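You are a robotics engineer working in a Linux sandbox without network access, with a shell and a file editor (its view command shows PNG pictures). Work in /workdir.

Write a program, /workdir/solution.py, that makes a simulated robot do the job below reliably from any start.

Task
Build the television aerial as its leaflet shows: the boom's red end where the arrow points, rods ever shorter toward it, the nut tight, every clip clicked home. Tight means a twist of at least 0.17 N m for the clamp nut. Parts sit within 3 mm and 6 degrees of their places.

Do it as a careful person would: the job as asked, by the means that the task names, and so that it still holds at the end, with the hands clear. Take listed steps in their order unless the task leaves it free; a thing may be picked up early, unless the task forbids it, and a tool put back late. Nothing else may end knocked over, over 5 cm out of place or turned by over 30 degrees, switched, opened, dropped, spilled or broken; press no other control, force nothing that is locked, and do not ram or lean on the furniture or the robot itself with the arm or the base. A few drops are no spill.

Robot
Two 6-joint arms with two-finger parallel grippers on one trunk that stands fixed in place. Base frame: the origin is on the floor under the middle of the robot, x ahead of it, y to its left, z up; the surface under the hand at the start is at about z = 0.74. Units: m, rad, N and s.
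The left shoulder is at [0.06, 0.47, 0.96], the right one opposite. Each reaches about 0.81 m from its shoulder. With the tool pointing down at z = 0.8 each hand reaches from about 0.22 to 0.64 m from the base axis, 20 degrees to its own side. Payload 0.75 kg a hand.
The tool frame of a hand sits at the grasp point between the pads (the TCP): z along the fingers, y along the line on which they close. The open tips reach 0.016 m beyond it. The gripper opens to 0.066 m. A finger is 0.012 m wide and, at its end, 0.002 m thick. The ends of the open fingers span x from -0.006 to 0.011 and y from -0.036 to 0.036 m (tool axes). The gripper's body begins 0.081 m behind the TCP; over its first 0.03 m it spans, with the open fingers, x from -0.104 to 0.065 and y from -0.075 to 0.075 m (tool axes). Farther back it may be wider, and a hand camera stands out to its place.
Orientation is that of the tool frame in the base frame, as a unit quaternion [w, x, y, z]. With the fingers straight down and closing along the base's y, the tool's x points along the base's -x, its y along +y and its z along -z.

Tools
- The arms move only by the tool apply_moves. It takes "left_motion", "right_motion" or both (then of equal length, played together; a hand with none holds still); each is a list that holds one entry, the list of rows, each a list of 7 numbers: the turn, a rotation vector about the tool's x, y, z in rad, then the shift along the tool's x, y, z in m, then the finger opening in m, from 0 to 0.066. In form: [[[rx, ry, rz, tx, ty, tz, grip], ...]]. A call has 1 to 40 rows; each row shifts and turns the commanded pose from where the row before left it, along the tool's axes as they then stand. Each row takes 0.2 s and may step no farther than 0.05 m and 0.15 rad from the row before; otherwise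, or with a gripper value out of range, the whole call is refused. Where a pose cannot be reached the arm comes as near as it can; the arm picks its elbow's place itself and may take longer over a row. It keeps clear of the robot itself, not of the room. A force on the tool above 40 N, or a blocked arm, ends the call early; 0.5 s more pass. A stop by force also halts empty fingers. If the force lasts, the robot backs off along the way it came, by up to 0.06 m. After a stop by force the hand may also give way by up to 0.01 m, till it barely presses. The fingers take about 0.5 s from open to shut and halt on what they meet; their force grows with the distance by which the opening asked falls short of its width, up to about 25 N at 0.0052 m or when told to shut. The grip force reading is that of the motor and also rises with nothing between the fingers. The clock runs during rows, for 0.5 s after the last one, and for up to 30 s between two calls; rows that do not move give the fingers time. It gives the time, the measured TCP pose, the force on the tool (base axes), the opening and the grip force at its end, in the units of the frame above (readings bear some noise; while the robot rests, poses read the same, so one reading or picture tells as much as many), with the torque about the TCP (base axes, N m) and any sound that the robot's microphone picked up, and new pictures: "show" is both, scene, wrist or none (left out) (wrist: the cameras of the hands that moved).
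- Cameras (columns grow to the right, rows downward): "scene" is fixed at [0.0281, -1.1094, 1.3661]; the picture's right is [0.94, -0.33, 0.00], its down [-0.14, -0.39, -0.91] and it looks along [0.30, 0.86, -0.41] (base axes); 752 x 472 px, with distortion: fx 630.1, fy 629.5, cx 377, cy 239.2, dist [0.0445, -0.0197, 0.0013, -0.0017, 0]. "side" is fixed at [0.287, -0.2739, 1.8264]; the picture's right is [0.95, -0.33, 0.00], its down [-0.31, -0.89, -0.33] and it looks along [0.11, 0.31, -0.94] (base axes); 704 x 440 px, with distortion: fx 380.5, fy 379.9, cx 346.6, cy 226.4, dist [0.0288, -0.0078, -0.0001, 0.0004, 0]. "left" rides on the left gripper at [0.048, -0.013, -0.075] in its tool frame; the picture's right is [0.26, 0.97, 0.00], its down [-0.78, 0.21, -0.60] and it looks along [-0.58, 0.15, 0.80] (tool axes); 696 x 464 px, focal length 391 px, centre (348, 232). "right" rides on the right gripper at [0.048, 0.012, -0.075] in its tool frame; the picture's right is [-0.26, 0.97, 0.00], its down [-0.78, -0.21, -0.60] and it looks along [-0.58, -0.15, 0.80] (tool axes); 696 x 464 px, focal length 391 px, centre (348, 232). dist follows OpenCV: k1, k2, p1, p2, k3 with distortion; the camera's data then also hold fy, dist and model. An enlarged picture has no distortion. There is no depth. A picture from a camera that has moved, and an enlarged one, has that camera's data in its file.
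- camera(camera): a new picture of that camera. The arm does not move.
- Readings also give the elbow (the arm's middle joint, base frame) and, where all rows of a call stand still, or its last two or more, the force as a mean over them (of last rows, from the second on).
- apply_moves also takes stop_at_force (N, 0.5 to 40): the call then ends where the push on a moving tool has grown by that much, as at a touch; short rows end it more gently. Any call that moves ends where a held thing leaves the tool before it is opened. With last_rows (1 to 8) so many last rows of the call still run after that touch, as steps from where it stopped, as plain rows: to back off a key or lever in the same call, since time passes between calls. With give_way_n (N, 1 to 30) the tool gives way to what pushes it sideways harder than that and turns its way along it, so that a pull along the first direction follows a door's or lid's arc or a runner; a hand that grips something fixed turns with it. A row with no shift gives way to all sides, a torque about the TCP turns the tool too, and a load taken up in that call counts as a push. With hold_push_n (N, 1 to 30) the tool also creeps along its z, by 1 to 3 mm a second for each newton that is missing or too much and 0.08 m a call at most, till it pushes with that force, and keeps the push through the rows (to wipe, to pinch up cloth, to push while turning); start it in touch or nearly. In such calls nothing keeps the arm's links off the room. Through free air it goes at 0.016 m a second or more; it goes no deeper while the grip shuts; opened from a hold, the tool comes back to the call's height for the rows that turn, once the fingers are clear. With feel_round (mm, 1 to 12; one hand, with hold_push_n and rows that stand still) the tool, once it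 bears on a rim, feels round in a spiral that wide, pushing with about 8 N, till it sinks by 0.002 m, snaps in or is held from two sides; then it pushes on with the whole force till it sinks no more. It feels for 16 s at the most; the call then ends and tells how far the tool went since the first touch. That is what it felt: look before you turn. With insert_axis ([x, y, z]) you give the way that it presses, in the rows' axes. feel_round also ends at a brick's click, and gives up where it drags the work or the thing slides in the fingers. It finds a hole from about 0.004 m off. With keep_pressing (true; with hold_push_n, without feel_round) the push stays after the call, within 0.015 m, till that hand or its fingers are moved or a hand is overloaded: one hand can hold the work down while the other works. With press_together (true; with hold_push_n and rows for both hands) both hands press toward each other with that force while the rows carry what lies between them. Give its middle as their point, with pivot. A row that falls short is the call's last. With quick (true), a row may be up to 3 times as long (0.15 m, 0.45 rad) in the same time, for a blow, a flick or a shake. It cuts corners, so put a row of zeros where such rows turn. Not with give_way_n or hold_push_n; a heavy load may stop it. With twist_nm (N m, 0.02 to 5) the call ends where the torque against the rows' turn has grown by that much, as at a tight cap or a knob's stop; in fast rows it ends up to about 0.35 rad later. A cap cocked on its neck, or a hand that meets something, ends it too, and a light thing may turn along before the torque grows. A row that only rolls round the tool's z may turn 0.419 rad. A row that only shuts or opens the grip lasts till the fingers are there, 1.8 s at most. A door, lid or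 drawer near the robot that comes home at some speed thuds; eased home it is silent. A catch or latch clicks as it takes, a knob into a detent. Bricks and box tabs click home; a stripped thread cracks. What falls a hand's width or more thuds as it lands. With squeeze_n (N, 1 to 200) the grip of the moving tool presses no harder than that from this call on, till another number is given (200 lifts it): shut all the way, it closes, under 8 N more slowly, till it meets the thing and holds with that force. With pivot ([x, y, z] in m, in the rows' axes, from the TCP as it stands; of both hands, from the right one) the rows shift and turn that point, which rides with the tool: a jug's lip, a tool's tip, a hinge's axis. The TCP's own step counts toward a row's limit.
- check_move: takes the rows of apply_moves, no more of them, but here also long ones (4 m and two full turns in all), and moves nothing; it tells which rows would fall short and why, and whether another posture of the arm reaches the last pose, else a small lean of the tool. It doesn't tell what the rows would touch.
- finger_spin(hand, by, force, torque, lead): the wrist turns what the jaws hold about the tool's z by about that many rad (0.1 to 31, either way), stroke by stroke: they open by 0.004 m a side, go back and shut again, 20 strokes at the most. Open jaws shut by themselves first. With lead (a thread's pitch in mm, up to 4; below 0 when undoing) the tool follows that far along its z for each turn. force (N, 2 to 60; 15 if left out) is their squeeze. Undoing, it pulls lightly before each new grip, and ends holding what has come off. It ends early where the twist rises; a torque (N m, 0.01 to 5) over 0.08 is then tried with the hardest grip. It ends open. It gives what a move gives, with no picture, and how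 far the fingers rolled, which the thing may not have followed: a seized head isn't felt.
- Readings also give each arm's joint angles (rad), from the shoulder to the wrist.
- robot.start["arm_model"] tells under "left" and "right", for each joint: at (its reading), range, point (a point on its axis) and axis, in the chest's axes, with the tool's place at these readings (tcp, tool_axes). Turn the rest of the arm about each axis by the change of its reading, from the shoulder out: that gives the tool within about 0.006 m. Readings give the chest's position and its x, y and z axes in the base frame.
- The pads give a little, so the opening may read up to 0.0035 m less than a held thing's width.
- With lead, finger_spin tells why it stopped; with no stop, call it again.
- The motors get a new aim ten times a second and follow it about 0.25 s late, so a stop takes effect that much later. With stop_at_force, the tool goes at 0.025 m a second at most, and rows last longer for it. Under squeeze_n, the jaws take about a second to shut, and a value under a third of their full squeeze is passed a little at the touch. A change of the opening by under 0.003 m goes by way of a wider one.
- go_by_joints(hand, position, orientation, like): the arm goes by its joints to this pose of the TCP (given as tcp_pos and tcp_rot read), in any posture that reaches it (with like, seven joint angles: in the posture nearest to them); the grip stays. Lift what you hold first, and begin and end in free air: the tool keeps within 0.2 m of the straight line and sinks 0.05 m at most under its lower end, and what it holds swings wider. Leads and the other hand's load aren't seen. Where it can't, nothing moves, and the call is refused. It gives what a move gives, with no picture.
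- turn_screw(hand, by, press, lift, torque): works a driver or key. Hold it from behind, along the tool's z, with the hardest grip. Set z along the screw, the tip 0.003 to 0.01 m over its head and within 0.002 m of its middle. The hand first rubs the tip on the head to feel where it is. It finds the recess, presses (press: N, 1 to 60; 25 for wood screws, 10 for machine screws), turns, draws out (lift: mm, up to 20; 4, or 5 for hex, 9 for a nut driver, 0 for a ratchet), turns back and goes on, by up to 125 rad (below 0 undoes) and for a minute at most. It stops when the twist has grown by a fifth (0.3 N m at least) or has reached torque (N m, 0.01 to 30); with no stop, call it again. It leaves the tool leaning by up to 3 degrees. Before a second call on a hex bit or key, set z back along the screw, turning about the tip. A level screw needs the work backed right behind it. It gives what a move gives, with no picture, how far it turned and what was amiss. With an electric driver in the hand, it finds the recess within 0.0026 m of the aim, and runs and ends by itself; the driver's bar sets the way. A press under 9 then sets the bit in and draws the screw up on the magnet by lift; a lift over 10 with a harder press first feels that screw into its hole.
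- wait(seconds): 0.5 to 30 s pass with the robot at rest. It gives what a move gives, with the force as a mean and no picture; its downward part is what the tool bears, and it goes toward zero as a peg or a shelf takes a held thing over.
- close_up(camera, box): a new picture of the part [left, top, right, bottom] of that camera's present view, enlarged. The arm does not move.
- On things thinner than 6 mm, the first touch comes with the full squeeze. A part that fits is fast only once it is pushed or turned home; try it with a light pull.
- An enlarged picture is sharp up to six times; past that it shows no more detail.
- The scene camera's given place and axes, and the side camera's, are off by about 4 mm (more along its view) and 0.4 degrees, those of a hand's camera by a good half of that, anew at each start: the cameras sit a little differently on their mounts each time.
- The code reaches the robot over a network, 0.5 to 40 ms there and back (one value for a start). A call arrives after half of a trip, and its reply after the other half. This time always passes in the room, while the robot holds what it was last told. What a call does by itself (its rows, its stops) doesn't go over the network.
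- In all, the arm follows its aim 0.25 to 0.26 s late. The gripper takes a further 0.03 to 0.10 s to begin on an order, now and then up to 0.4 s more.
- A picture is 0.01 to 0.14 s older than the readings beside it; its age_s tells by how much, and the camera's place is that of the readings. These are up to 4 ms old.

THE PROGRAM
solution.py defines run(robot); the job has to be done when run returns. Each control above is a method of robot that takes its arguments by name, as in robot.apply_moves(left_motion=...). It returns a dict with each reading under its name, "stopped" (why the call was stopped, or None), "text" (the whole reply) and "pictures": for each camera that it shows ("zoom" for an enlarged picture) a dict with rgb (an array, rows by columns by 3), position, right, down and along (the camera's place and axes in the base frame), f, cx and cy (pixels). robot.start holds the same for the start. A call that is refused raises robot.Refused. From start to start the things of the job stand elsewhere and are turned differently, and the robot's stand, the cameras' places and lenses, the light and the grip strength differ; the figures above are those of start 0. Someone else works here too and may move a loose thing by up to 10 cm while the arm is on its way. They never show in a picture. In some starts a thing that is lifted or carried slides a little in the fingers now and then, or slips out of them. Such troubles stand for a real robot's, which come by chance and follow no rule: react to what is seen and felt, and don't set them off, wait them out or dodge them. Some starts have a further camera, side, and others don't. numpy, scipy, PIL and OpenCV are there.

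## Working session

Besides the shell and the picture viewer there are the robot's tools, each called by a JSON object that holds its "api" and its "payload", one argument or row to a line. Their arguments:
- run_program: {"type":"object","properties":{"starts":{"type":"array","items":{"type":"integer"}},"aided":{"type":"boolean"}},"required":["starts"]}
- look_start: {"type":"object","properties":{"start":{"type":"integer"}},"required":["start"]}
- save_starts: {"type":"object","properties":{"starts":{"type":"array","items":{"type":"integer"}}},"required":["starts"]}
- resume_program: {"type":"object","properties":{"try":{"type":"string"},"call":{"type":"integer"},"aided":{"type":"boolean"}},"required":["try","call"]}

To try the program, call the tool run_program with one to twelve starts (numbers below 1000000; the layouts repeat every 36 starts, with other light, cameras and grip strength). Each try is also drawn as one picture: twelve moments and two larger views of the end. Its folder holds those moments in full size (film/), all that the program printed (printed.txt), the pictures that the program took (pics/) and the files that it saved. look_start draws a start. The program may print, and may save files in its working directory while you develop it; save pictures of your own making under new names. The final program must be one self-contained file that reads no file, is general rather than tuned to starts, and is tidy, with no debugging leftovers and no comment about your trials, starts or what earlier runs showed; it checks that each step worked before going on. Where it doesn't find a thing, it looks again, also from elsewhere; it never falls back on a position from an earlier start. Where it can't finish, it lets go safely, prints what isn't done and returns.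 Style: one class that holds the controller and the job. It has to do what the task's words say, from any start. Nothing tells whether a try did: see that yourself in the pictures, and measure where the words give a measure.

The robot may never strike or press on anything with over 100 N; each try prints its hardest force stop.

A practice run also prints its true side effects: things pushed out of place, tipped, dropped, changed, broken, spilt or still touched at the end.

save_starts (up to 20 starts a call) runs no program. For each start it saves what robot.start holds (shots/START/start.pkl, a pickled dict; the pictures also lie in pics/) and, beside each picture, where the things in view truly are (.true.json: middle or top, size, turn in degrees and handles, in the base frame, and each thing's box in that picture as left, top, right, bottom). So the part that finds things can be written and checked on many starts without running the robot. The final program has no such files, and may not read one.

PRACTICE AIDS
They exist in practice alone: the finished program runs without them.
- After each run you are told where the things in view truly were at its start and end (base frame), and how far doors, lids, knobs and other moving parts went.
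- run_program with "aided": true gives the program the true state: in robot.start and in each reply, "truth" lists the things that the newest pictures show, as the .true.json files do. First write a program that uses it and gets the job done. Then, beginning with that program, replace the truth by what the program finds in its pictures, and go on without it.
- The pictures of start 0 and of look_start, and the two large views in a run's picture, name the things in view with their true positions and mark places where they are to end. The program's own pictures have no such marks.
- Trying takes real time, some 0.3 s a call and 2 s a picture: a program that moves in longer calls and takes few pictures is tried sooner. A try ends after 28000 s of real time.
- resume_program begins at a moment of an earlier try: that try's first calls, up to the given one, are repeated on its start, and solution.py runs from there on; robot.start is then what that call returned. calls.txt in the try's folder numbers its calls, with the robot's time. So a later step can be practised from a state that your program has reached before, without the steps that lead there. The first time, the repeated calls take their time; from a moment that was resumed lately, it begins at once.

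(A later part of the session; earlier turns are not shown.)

```bash
cd /workdir && ls && wc -l src/* && cat src/00_head.py src/05_shapes.py src/08_gripper.py
```

```text
__pycache__
an1.py
an2.py
an3.py
ba.py
ba2.py
build.py
c2.py
c3.py
c_fing.py
c_mount.py
c_parts.py
cad.py
camerr.py
dev.py
dfind.py
ed.py
exp
kin.py
lib.py
mont.py
off.py
pics
runs
shots
solution.py
src
start0
t1.py
t2.py
tall.sh
tfind.py
tfix.py
tmp
tri.py
truths.py
  167 src/00_head.py
  156 src/05_shapes.py
   18 src/08_gripper.py
  178 src/10_parts.py
   24 src/30_class.py
  137 src/40_motion.py
  137 src/50_survey.py
  126 src/55_fit.py
  211 src/57_find.py
   95 src/60_plan.py
  156 src/70_handle.py
 1405 total
"""Builds the television aerial as its leaflet shows.

The arms calibrate themselves on a survey with the hand cameras. Each part is
then found by fitting a model of it to the pictures, gripped, measured again in
the fingers, steered to its seat by sight, pressed home and checked.
"""
from types import SimpleNamespace as Record

import cv2
import numpy as np
from scipy.sparse import csr_matrix
from scipy.spatial.transform import Rotation

MM = 0.001
X, Y, Z = np.eye(3)


# ---------------------------------------------------------------- geometry

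def turn(vector):
    """Rotation matrix of a rotation vector."""
    return cv2.Rodrigues(np.asarray(vector, float))[0]


def turn_vector(matrix):
    return Rotation.from_matrix(matrix[:3, :3]).as_rotvec()


def frame(position=(0, 0, 0), axes=np.eye(3)):
    pose = np.eye(4)
    pose[:3, :3], pose[:3, 3] = axes, position
    return pose


def inverse(pose):
    return frame(-pose[:3, :3].T @ pose[:3, 3], pose[:3, :3].T)


def apply(pose, points):
    return np.asarray(points) @ pose[:3, :3].T + pose[:3, 3]


def shifted(pose, shift):
    return frame(pose[:3, 3] + shift, pose[:3, :3])


def nudged(pose, step):
    """The pose shifted by step[:3] and turned about its origin by step[3:]."""
    return frame(pose[:3, 3] + step[:3], turn(step[3:]) @ pose[:3, :3])


def difference(goal, pose):
    """The step that nudges the pose to the goal."""
    return np.r_[goal[:3, 3] - pose[:3, 3], turn_vector(goal[:3, :3] @ pose[:3, :3].T)]


def unit(vectors):
    return vectors / np.maximum(np.linalg.norm(vectors, axis=-1, keepdims=True), 1e-12)


def weight_of(shift, angle):
    """The weight of a pose that is known to within these spreads, each one number or three."""
    return np.diag(np.r_[np.broadcast_to(shift, 3), np.broadcast_to(angle, 3)] ** -2.0)


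def weight_at(weight, pivot, pose):
    """A weight that is given in the pivot's frame, restated for steps that nudge the pose."""
    back = pivot[:3, :3].T
    lever = np.cross(np.eye(3), pivot[:3, 3] - pose[:3, 3]).T
    change = np.block([[back, back @ lever], [np.zeros((3, 3)), back]])
    return change.T @ weight @ change


def heading(pose):
    return np.arctan2(pose[1, 0] - pose[0, 1], pose[0, 0] + pose[1, 1])


def tilt(pose):
    return np.arccos(np.clip(pose[..., 2, 2], -1, 1))


def upright(axis):
    """The turn that brings an axis upright."""
    across = np.cross(axis, Z) if axis[2] > -0.999 else Y
    return unit(across) * np.arccos(np.clip(axis[2], -1, 1))


def lean_of(pose):
    """The turn that would bring the pose's steepest axis upright."""
    steepest = np.argmax(np.abs(pose[2, :3]))
    return upright(pose[:3, steepest] * np.sign(pose[2, steepest]))


def wrap(angle):
    return (angle + np.pi) % (2 * np.pi) - np.pi


# --------------------------------------------------------------- the robot

HANDS = ("left", "right")
OPEN = 0.066
DOWN = np.diag([-1.0, 1.0, -1.0])
UPPER_ARM = np.array([0.05955, 0.0, 0.3])
FOREARM, WRIST = 0.3, 0.19974
# Near full stretch the friction of the joints reads as a great force, so the arm is kept short of it.
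REACH = np.linalg.norm(UPPER_ARM) + FOREARM - 0.007
JOINT_SIGNS = {"left": np.array([-1, 1, 1, -1, 1, -1]), "right": np.ones(6)}
JOINT_LOW = np.array([-3.0, -1.75, 0.3, -1.5, 0.2, -2.98])
JOINT_HIGH = np.array([3.0, 1.21, 3.0, 1.5, 2.15, 2.98])
STIFFNESS = np.array([43.0, 265.0, 227.0, 10.0, 37.0, 10.4])
# Spread of the calibration: joint zeros, camera shift, camera turn, joint flex.
CALIBRATION_SPREAD = np.array([0.016, 0.012, 0.012, 0.05, 0.03, 0.05]
                              + [0.0002] * 3 + [0.003] * 3 + [0.001, 0.002, 0.015, 0.015])
# How far a thing may seem shifted and turned in one view, as the arm is never quite where it reads.
VIEW_SLACK = np.array([0.0006] * 3 + [0.003] * 3)


def chain(joints):
    """The tool's pose from the shoulder, and a point and axis of every joint."""
    waist = turn(Z * joints[0])
    upper = waist @ turn(Y * joints[1])
    fore = upper @ turn(Y * joints[2])
    rolled = fore @ turn(Z * joints[3])
    tool = rolled @ turn(Y * joints[4]) @ turn(Z * joints[5])
    elbow = upper @ UPPER_ARM
    wrist = elbow + fore[:, 2] * FOREARM
    points = np.array([np.zeros(3), np.zeros(3), elbow, wrist, wrist, wrist])
    axes = np.array([Z, waist[:, 1], waist[:, 1], fore[:, 2], rolled[:, 1], tool[:, 2]])
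    return frame(wrist + tool[:, 2] * WRIST, tool), points, axes


def jacobian(joints):
    tool, points, axes = chain(joints)
    return np.vstack([np.cross(axes, tool[:3, 3] - points).T, axes.T])


def gravity_load(joints):
    """Rough torque of the arm's own weight on each joint."""
    tool, points, axes = chain(joints)
    masses = ((0.65 * points[2], 0.8, 2), ((points[2] + points[3]) / 2, 0.75, 3),
              (points[3] + 0.09 * tool[:3, 2], 0.85, 6))
    load = np.zeros(6)
    for centre, mass, count in masses:
        lever = centre - points[:count]
        load[:count] += 9.81 * mass * (lever[:, 0] * axes[:count, 1] - lever[:, 1] * axes[:count, 0])
    return load


def solve_joints(position, axes):
    """Elbow-up joint angles for tool poses from the shoulder, or as near as the arm gets."""
    wrist = position - axes[..., 2] * WRIST
    upper, offset = np.linalg.norm(UPPER_ARM), np.arctan2(UPPER_ARM[0], UPPER_ARM[2])
    distance = np.clip(np.linalg.norm(wrist, axis=-1), 0.05, REACH + 0.002)
    bend = np.arccos((distance ** 2 - upper ** 2 - FOREARM ** 2) / (2 * upper * FOREARM))
    waist = np.arctan2(wrist[..., 1], wrist[..., 0])
    shoulder = (np.arctan2(np.hypot(wrist[..., 0], wrist[..., 1]), wrist[..., 2]) - offset
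                - np.arctan2(FOREARM * np.sin(bend), upper + FOREARM * np.cos(bend)))
    fore = Rotation.from_euler("ZY", np.stack([waist, shoulder + bend + offset], -1)).as_matrix()
    rest = np.swapaxes(fore, -1, -2) @ axes
    return np.stack([waist, shoulder, bend + offset, np.arctan2(rest[..., 1, 2], rest[..., 0, 2]),
                     tilt(rest), np.arctan2(rest[..., 2, 1], -rest[..., 2, 0])], -1)


def dead_band(joints):
    """How far each motor's aim is from its joint while that turns backward, and forward."""
    load = abs(gravity_load(joints)[1])
    return np.array([[-2, -12 - 4.2 * load, -11, -2, -4, -2.5], [2, -0.8 * load, 0, 2, 2, 2]]) * 0.001


# ------------------------------------------------------------------ shapes

# Each paint's colour at the standard exposure, its darkest shade, its darkest when facing up, and its lightest.
PAINTS = {
    "black": ((45, 45, 45), 0.1, 0.1, 1.7), "white": ((235, 235, 230), 0.42, 0.88, 1.4),
    "metal": ((190, 188, 186), 0.42, 0.8, 1.8), "rod": ((190, 190, 190), 0.42, 0.8, 1.8),
    "brown": ((120, 80, 56), 0.4, 0.7, 1.4), "red": ((200, 56, 52), 0.35, 0.7, 1.5),
    "orange": ((215, 118, 48), 0.4, 0.7, 1.5), "yellow": ((230, 205, 66), 0.4, 0.7, 1.4),
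    "green": ((60, 144, 76), 0.35, 0.7, 1.5), "blue": ((56, 94, 172), 0.35, 0.7, 1.5),
    "purple": ((130, 76, 164), 0.35, 0.7, 1.5), "grey": ((141, 142, 144), 0.4, 0.7, 1.25),
    "board": ((45, 105, 55), 0.4, 0.5, 1.6), "copper": ((190, 100, 45), 0.3, 0.3, 1.6),
    "pink": ((195, 152, 154), 0.4, 0.75, 1.4), "cream": ((190, 187, 181), 0.4, 0.85, 1.3),
    "wood": ((198, 183, 150), 0.4, 0.7, 1.4),
}
PAINT_TABLE = np.float32([np.log([*np.add(colour, 8), *shades]) for colour, *shades in PAINTS.values()])
# Highlights on the polished rods pass for edges, so these count for less.
PAINT_TRUST = np.array([0.2 if paint == "rod" else 1 for paint in PAINTS])
GLARE = 0.4


def likeness(colours, paint, facing_up=False):
    """From 0 to 1, how well colours pass for a paint, given by its number."""
    wanted = PAINT_TABLE[paint]
    red, green, blue = np.moveaxis(np.log(colours + 8) - wanted[..., :3], -1, 0)
    shade = (red + green + blue) / 3
    hue = ((red - shade) ** 2 + (green - shade) ** 2 + (blue - shade) ** 2) / (
        0.13 + 0.45 * wanted[..., :3].std(-1)) ** 2
    beyond = np.maximum(shade - wanted[..., 5], wanted[..., 3 + facing_up] - shade).clip(0) / (0.2 - 0.13 * facing_up)
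    return 1 / (1 + (0.4 * (hue + beyond ** 2)) ** 2)


def pick(record, chosen):
    return Record(**{name: values[chosen] for name, values in vars(record).items()})


def cut(starts, ends, first, second, paint, rounding):
    """Edges in short pieces: the two ends, the normals of the two faces, rounding and paint."""
    counts = (np.linalg.norm(ends - starts, axis=1) / 0.012).astype(int) + 1
    rows = np.repeat(np.c_[starts, ends, first, second], counts, axis=0)
    step = np.repeat((ends - starts) / counts[:, None], counts, axis=0)
    rows[:, :3] += step * np.concatenate([np.arange(count) for count in counts])[:, None]
    rows[:, 3:6] = rows[:, :3] + step
    return np.c_[rows, np.full((len(rows), 2), [rounding * MM, list(PAINTS).index(paint)])]


def solid(lower, upper, paint, rounding=0.0):
    """The convex solid between two polygons. Shapes are drawn up in mm."""
    lower, upper = np.multiply(lower, MM), np.multiply(upper, MM)
    count, after = len(lower), np.roll(np.arange(len(lower)), -1)
    anchors = np.vstack([(lower + upper + lower[after] + upper[after]) / 4, lower.mean(0), upper.mean(0)])
    normals = unit(np.vstack([np.cross(upper[after] - lower, upper - lower[after])]
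                             + [np.cross(end, end[after]).sum(0) for end in (lower, upper)]))
    normals *= np.sign(((anchors - anchors[count:].mean(0)) * normals).sum(1, keepdims=True))
    sides = normals[:count]
    edges = cut(np.vstack([lower, upper, lower[after]]), np.vstack([lower[after], upper[after], upper[after]]),
                np.tile(sides, (3, 1)), np.vstack([np.repeat(normals[count:], count, 0), sides[after]]),
                paint, rounding)
    return Record(edges=edges, planes=np.c_[normals, (normals * anchors).sum(1)], rounding=rounding * MM,
                  corners=np.vstack([lower, upper]))


def prism(polygon, axis, span, paint, rounding=0.0):
    return solid(*(np.insert(np.asarray(polygon, float), axis, end, axis=1) for end in span), paint, rounding)


def both(span):
    return (-span / 2, span / 2) if np.isscalar(span) else span


def block(x, y, z, paint, rounding=0.0):
    """A box; each side is a pair of bounds or a length about zero."""
    (x0, x1), (y0, y1) = both(x), both(y)
    return prism([(x0, y0), (x1, y0), (x1, y1), (x0, y1)], 2, both(z), paint, rounding)


def circle(diameter, centre=(0, 0), count=24):
    angles = np.arange(count) * 2 * np.pi / count
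    radius = diameter / 2 * (1 + (np.pi / count) ** 2 / 4)
    return np.c_[np.cos(angles), np.sin(angles)] * radius + centre


def tube(start, end, diameter, paint):
    along = unit(np.subtract(end, start))
    across = unit(np.cross(along, X if abs(along[2]) > 0.9 else Z))
    ring = circle(diameter, count=12) @ [across, np.cross(along, across)]
    return solid(start + ring, end + ring, paint)


def mark(polygon, height, paint, facing=1):
    """A hole or a print on a level face."""
    corners = np.insert(np.asarray(polygon, float), 2, height, axis=1) * MM
    normals = np.tile(Z * facing, (len(corners), 1))
    return Record(edges=cut(corners, np.roll(corners, -1, 0), normals, normals, paint, 0), planes=None)


def moved(piece, pose):
    edges = piece.edges.copy()
    edges[:, :12] = (edges[:, :12].reshape(-1, 3) @ pose[:3, :3].T).reshape(-1, 12)
    edges[:, :6] += np.tile(pose[:3, 3], 2)
    if piece.planes is None:
        return Record(edges=edges, planes=None)
    normals = piece.planes[:, :3] @ pose[:3, :3].T
    return Record(edges=edges, planes=np.c_[normals, piece.planes[:, 3] + normals @ pose[:3, 3]],
                  rounding=piece.rounding, corners=apply(pose, piece.corners))


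def shape_of(*pieces):
    """Joins solids and marks into a shape that can be drawn, looked past and bumped into."""
    solids = [piece for piece in pieces if piece.planes is not None]
    edges = np.vstack([piece.edges for piece in pieces])
    start, end, first, second = np.split(edges[:, :12], 4, axis=1)
    bend = (first * second).sum(1)
    skin = np.vstack([start, (2 * start + end) / 3, (start + 2 * end) / 3, end])
    low, high = skin.min(0), skin.max(0)
    centre = (low + high) / 2
    skin = skin[np.argsort(-np.linalg.norm(skin - centre, axis=1))]
    skin = skin[np.unique(np.round(skin / 0.003), axis=0, return_index=True)[1]]
    return Record(
        start=start, end=end, first=first, second=second, rounding=edges[:, 12:13],
        paint=edges[:, 13].astype(int), flat=bend > 0.9999, smooth=(bend > 0.8) & (bend <= 0.9999),
        corner=(first + second) / (1 + bend[:, None]), skin=skin, centre=centre,
        low=low, high=high, radius=np.linalg.norm(skin - centre, axis=1).max(),
        planes=np.vstack([piece.planes for piece in solids]), corners=[piece.corners for piece in solids],
        give=np.concatenate([[0.0002 + piece.rounding / 2] * len(piece.planes) for piece in solids]),
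        groups=np.cumsum([0] + [len(piece.planes) for piece in solids[:-1]]))


def clearance(shape, points):
    """How far each point is outside the shape; below zero, inside."""
    heights = points @ shape.planes[:, :3].T - shape.planes[:, 3]
    return np.maximum.reduceat(heights, shape.groups, axis=-1).min(-1)


def gap_between(first, second, limit=0.03):
    """The least distance between two shapes at their poses, up to a limit."""
    gap = limit
    for (shape, pose), (other, other_pose) in ((first, second), (second, first)):
        points = apply(inverse(pose) @ other_pose, other.skin)
        points = points[np.all((points > shape.low - gap) & (points < shape.high + gap), axis=1)]
        if len(points):
            gap = min(gap, clearance(shape, points).min())
    return gap


def hides(shape, points, eye):
    """Which points the shape hides from the eye."""
    normals = shape.planes[:, :3].T.astype(np.float32)
    offsets = (shape.planes[:, 3] - shape.give).astype(np.float32)
    near = points.astype(np.float32) @ normals - offsets
    rise = eye.astype(np.float32) @ normals - offsets - near
    share = -near / np.where(rise == 0, 1e-9, rise)
    enter = np.maximum.reduceat(np.where(rise < 0, share, 0), shape.groups, axis=1)
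    leave = np.minimum.reduceat(np.where(rise >= 0, share, 1), shape.groups, axis=1)
    return (enter < leave).any(1)


def finger_pieces(side, gap=0.0):
    """A finger's blade, base and knuckle, in the tool's axes."""
    def section(x0, x1, y0, y1, z):
        return [(x, side * (y + gap / 2), z) for x, y in ((x0, y0), (x1, y0), (x1, y1), (x0, y1))]

    waist = section(-21.3, 18.4, 5.45, 26.2, -36.6)
    return (solid(section(-1.75, 8.3, 0, 1.55, 16.05), waist, "black"),
            solid(waist, section(-25, 26, 6.5, 24, -68), "black"),
            prism(circle(19, (18.4, -50), 16), 1, (side * (5.3 + gap / 2), side * (24 + gap / 2)), "black"))


FINGERS = {side: shape_of(*finger_pieces(side)) for side in (-1, 1)}
PAD_MIDDLE, FINGER_END = 0.0033, 0.016
# The rail, the motor, the camera and the housing opposite it.
PALM = shape_of(block(50, 150, (-105, -78), "black"), block(70, 70, (-200, -105), "black"),
                block((25, 66), 56, (-100, -66), "black"), block((-106, -25), 60, (-150, -100), "black"))
```

```bash
cd /workdir && cat src/10_parts.py src/30_class.py
```

```text
# --------------------------------------------------------------- the parts
# Each part is drawn upright, with its origin at the middle of its underside and x along the boom.

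BOOM_HOLES = {"bracket": -191, "dipole": -137, "brown": -91.3, "red": -46.3, "nut": 0, "orange": 42,
              "yellow": 75, "green": 108, "blue": 141, "purple": 174, "grey": 207}
DIRECTOR_LENGTHS = {"red": 149, "brown": 156, "orange": 142, "yellow": 135, "green": 128, "blue": 121,
                    "purple": 114, "grey": 107}
HALF_TURNS = (0, np.pi)
ANY_TURN = np.radians(np.arange(0, 360, 20))


def clip_pieces(length, paint):
    """The two legs and the peg with which a part clips onto the boom."""
    legs = [prism(np.multiply([(9.4, 0), (11.55, 0), (11.55, 9.1), (7.8, 9.1), (7.8, 1.5)], (side, 1)),
                  0, both(length), paint, 0.15) for side in (-1, 1)]
    return [*legs, prism(circle(6, count=12), 2, (3, 9.1), paint)]


def rod_pieces(length, paint):
    end = length / 2
    return [block(12.05, 23.1, (9.1, 20.9), paint, 0.7), *clip_pieces(12.1, paint),
            tube((0, 5.7 - end, 15), (0, end - 5.7, 15), 5.9, "rod"),
            *[tube((0, side * (end - 5.7), 15), (0, side * end, 15), 6.4, paint) for side in (-1, 1)]]


def foot_pieces():
    wall = [(8, 59), (12, 59), (12, 66), (9.6, 66), (8, 64.4)]
    arrow = [(44.7, -4.8), (58.3, -4.8), (58.3, -12.5), (73.2, 0), (58.3, 12.5), (58.3, 4.8), (44.7, 4.8)]
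    tip = [np.c_[circle(diameter, count=12), [height] * 12] for diameter, height in ((6, 87), (4.6, 88))]
    return [block(179.4, 113.2, (3, 20.9), "black", 6), block(32, 23.7, (20.9, 59), "black", 0.5),
            *[prism(np.multiply(wall, (side, 1)), 0, both(32), "black") for side in (-1, 1)],
            prism(circle(6, count=12), 2, (59, 87), "metal"), solid(*tip, "metal"),
            prism(circle(11.2, (0, -40.1), 6), 2, (20.9, 23.4), "metal"),
            prism(circle(5.1, (0, -40.1), 12), 2, (23.4, 35.3), "metal"),
            mark(np.add(arrow, (0, -32.3)), 21.1, "red")]


def boom_pieces():
    return [block((-211, 214), 15.1, (0, 15.1), "metal", 0.1), block((214, 224), 14.6, (0.2, 14.8), "red", 0.7),
            block((-217, -211), 14.6, (0.2, 14.8), "black", 0.7),
            *[mark(circle(6.6, (x, 0), 12), height, "metal", facing)
              for x in BOOM_HOLES.values() for height, facing in ((15.1, 1), (0, -1))]]


def dipole_pieces():
    bend = [(12 * np.cos(angle), 68 + 12 * np.sin(angle), 11) for angle in np.linspace(0, np.pi, 6)]
    loop = [(12, -21, 11), (12, -80, 11), (-2, -80, 11), (-12, -71, 11), (-12, -21, 11)]
    wires = ([(12, 21, 11), *bend, (-12, 21, 11)], loop)
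    return [block(39, 42.9, (9.1, 13), "black", 0.6), *clip_pieces(27, "black"),
            *[block((side * 12.9, side * 16), 35.9, (13, 19.9), "black", 0.6) for side in (-1, 1)],
            *[block(25.8, (side * 14.9, side * 18), (13, 19.9), "black", 0.6) for side in (-1, 1)],
            *[tube(start, end, 3.9, "rod") for wire in wires for start, end in zip(wire, wire[1:])]]


def bracket_pieces():
    posts = ((14, 71), (-20, 35))
    return [block(43.8, 22.9, (9.1, 15), "black", 0.6), *clip_pieces(43.8, "black"),
            *[block((x - 7.85, x + 7.85), 14.9, (15, top), "black", 0.4) for x, top in posts],
            *[mark(circle(7.2, (x, 0), 12), top, "black") for x, top in posts]]


def balun_pieces():
    return [block(24.2, 28.2, (0, 1.5), "board", 0.1), block(12, 14, (1.5, 15.6), "black", 2),
            *[block(13, (y - 0.45, y + 0.45), (1.5, 16.1), "copper") for y in (-3, -1, 1, 3)]]


def nut_pieces():
    return [prism(circle(19.4), 2, (0, 6.3), "black"), prism(circle(21.9), 2, (6.3, 16), "black"),
            mark(circle(6.6), 16, "black"), mark(circle(6.6), 0, "black", -1)]


def grips_at(point, closing, width, around=None, depth=4.5, cost=0.0, seats=True, across_pad=PAD_MIDDLE):
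    """The ways to hold a part at a point (mm): between two faces, or anywhere around an axis.

    The fingertips reach beyond the point by the depth. Some grips serve only to move a part about."""
    grips = []
    for spin in np.radians((0, 180) if around is None else np.arange(0, 360, 10 + 10 * around[2])):
        across = turn((Z if closing[2] == 0 else X) * spin if around is None else around * spin) @ closing
        first = unit(np.cross(across, Z if abs(across[2]) < 0.99 else X))
        for lean in np.radians(np.arange(0, 360, 7.5)):
            forward = turn(across * lean) @ first
            if around is None or around[2] or abs(forward @ around) < 0.6:
                axes = np.array([np.cross(across, forward), across, forward]).T
                pad = np.array([across_pad, 0, FINGER_END - depth * MM])
                grips.append(Record(tool=frame(np.multiply(point, MM) - axes @ pad, axes), pad=pad,
                                    width=width * MM, cost=cost, seats=seats))
    return grips


def landmark(paint, point, size, reach=5, tries=8, on_rod=False, score=0.33):
    """The patch of paint by which a part is spotted, how far off that may be, and how many spots to try."""
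    return Record(paint=list(PAINTS).index(paint), point=np.multiply(point, MM), size=size * MM, reach=reach * MM,
                  tries=tries, on_rod=on_rod, score=score)


def part_of(name, pieces, spotted_by, grips, base=None, seat=(0, 0, 0), entry=9, turns=(0,), sides=(),
            slants=(), clicks=True):
    """A part: how it looks and is held, where it sits on its base, and how far it slides in to get there.

    The turns about z are those that leave it the same; the sides are axes on which it can also lie."""
    grips = Record(**{field: np.array([vars(grip)[field] for grip in grips]) for field in vars(grips[0])})
    return Record(name=name, pieces=pieces, shape=shape_of(*pieces), landmark=spotted_by, grips=grips, base=base,
                  seat=frame(np.multiply(seat, MM)), entry=entry * MM, turns=turns, sides=sides,
                  slants=[unit(Z + 0.55 * way) for way in slants], clicks=clicks,
                  pose=None, fitting=None, spoiled=[])


def make_fixtures():
    """The things that the parts are laid out on."""
    ribs = [block(50, (y - 5, y + 5), (8, 16), "wood") for y in (-120, 120)]
    shapes = {"pink mat": shape_of(block(327, 177, (0, 8), "pink", 1), block((-145, -105), 7, (8, 16), "pink")),
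              "cream mat": shape_of(block(327, 175, (0, 8), "cream", 1)),
              "cradle": shape_of(block(50, 279.5, (0, 8), "wood", 0.5), *ribs)}
    return {name: Record(name=name, shape=shape, pose=None) for name, shape in shapes.items()}


def make_parts():
    """The parts, in the order of the leaflet."""
    def rod(name, length, paint, base, seat):
        grips = grips_at((0, 0, 17), X, 12)
        for y in (-26, 26):
            grips += grips_at((0, y, 15), X, 6, around=Y, depth=2.5, cost=1.5, seats=False)
        spotted_by = landmark(paint, (0, 0, 14), 16, 7.5, 10, True, 0.36 if paint in ("grey", "white") else 0.25)
        return part_of(name, rod_pieces(length, paint), spotted_by, grips, base, seat, turns=HALF_TURNS, sides=(X,))

    parts = [
        part_of("foot", foot_pieces(), landmark("red", (59, -32, 21), 16, tries=12, score=0.42), grips_at((0, 0, 50), Y, 24, depth=7)
                + grips_at((0, 0, 50), X, 32, depth=7)),
        part_of("knob", [prism(circle(22.1), 2, (0, 16.1), "white", 0.8)], landmark("white", (0, 0, 10), 22, tries=16),
                grips_at((0, 0, 7), X, 22, around=Z, depth=4), "foot", (0, -40.1, 24.3), 11.5, ANY_TURN, (X,), (X,)),
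        part_of("boom", boom_pieces(), landmark("red", (219, 0, 8), 12, tries=12, score=0.5), grips_at((0, 0, 13.5), Y, 15, depth=3.5)
                + grips_at((0, 0, 7.5), Z, 15, depth=1, seats=False), "foot", (0, 0, 59.2), 29,
                sides=(Y,), clicks=False),
        part_of("washer", [prism(circle(12), 2, (0, 1.6), "metal"), mark(circle(6.6), 1.6, "metal")], landmark("metal", (0, 0, 1), 11, tries=40),
                grips_at((0, 0, 0.8), Y, 12, around=Z, depth=2.5), "foot", (0, 0, 74.3), 14, ANY_TURN, clicks=False),
        part_of("nut", nut_pieces(), landmark("black", (0, 0, 10), 22), grips_at((0, 0, 12), X, 22, around=Z, depth=4, across_pad=0), "foot", (0, 0, 75.9), 12,
                ANY_TURN, (X,), (X,), clicks=False),
        *[rod(paint + " director", length, paint, "boom", (BOOM_HOLES[paint], 0, 6))
          for paint, length in DIRECTOR_LENGTHS.items()],
        part_of("dipole", dipole_pieces(), landmark("black", (0, 0, 14), 40), grips_at((0, 0, 11), Y, 43, depth=4)
                + grips_at((0, 0, 11.5), X, 39, depth=2.5, cost=1, seats=False), "boom", (BOOM_HOLES["dipole"], 0, 6)),
        part_of("balun", balun_pieces(), landmark("board", (0, 0, 2), 26, reach=7.5, score=0.2), grips_at((0, 0, 12.5), Y, 14, depth=4)
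                + grips_at((0, 0, 12.5), X, 13, depth=4, cost=0.5),
                "dipole", (0, 0, 13), 7, HALF_TURNS, slants=(X, Y), clicks=False),
        part_of("cover", [block(39, 42.9, (0, 20.8), "white", 0.7)], landmark("white", (0, 0, 14), 40, reach=7.5),
                grips_at((0, 0, 14), X, 39) + grips_at((0, 0, 14), Y, 43), "dipole", (0, 0, 13), 7, HALF_TURNS, (X, Y)),
        part_of("bracket", bracket_pieces(), landmark("black", (3, 0, 20), 28, reach=12.5), grips_at((0, 0, 12), Y, 23)
                + grips_at((14, 0, 45), X, 15.7, depth=3, cost=1, seats=False),
                "boom", (BOOM_HOLES["bracket"], 0, 6), sides=(Y, -Y, X)),
        rod("low reflector", 175, "white", "bracket", (-20, 0, 25.9)),
        rod("high reflector", 175, "white", "bracket", (14, 0, 61.9)),
    ]
    return {part.name: part for part in parts}


# ---------------------------------------------------------------- the bench

TABLE = 0.74
HOVER = 0.07
CELL = 0.002
BENCH = np.dstack(np.meshgrid(np.arange(0.2, 0.82, CELL), np.arange(-0.72, 0.72, CELL), 0, indexing="ij"))
FLOORS = (0, 0.008, 0.016)
# The value of an edge map where nothing can be seen: as good as a poor edge.
BLANK = 60
# Survey stations: x and sideways distance of the spot looked at, range, yaw and lean of the tool.
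SURVEY = ((0.36, 0.20, 0.33, 0.3, -0.35), (0.30, 0.16, 0.28, -0.1, -0.1), (0.34, 0.02, 0.33, 0.9, -0.3),
          (0.41, 0.08, 0.28, 0.2, 0.0), (0.54, 0.02, 0.36, 0.6, -0.05), (0.60, 0.16, 0.33, -0.3, 0.05),
          (0.66, 0.30, 0.29, 0.3, 0.1), (0.62, 0.34, 0.32, 0.9, 0.0), (0.56, 0.44, 0.28, 1.5, 0.1),
          (0.56, 0.48, 0.32, -0.2, -0.15), (0.36, 0.50, 0.32, -1.2, -0.3), (0.30, 0.50, 0.28, 0.1, -0.1),
          (0.30, 0.38, 0.28, 1.0, -0.1), (0.40, 0.34, 0.30, -0.7, -0.25))


def cells_of(points):
    """The index of the bench's cells that these points lie over."""
    cells = np.round((points[..., :2] - BENCH[0, 0, :2]) / CELL).astype(int)
    return tuple(np.moveaxis(np.clip(cells, 0, np.subtract(BENCH.shape[:2], 1)), -1, 0))


class AerialBuilder:
    """The controller of both arms, and the job."""

    def __init__(self, robot):
        self.robot = robot
        self.heard = ""
        self.arms = {}
        start = robot.start
        for hand in HANDS:
            w, *xyz = start[hand + "_tcp_rot"]
            tool = frame(start[hand + "_tcp_pos"], Rotation.from_quat([*xyz, w]).as_matrix())
            picture = start["pictures"].get(hand) or robot.camera(camera=hand)["pictures"][hand]
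            axes = np.array([picture["right"], picture["down"], picture["along"]]).T
            camera = frame(picture["position"], Rotation.from_matrix(axes).as_matrix())
            shoulder = np.add(start["chest position"], start["arm_model"][hand]["point"][1])
            self.arms[hand] = Record(
                hand=hand, side=np.sign(shoulder[1]), shoulder=shoulder,
                mount=inverse(tool) @ camera, calibration=np.zeros(len(CALIBRATION_SPREAD)),
                slack=np.zeros(6), opening=OPEN, held=None, parked=False, cast=np.ones(3))
        self.parts, self.fixtures = make_parts(), make_fixtures()
        self.table = TABLE
        self.read(start)
```

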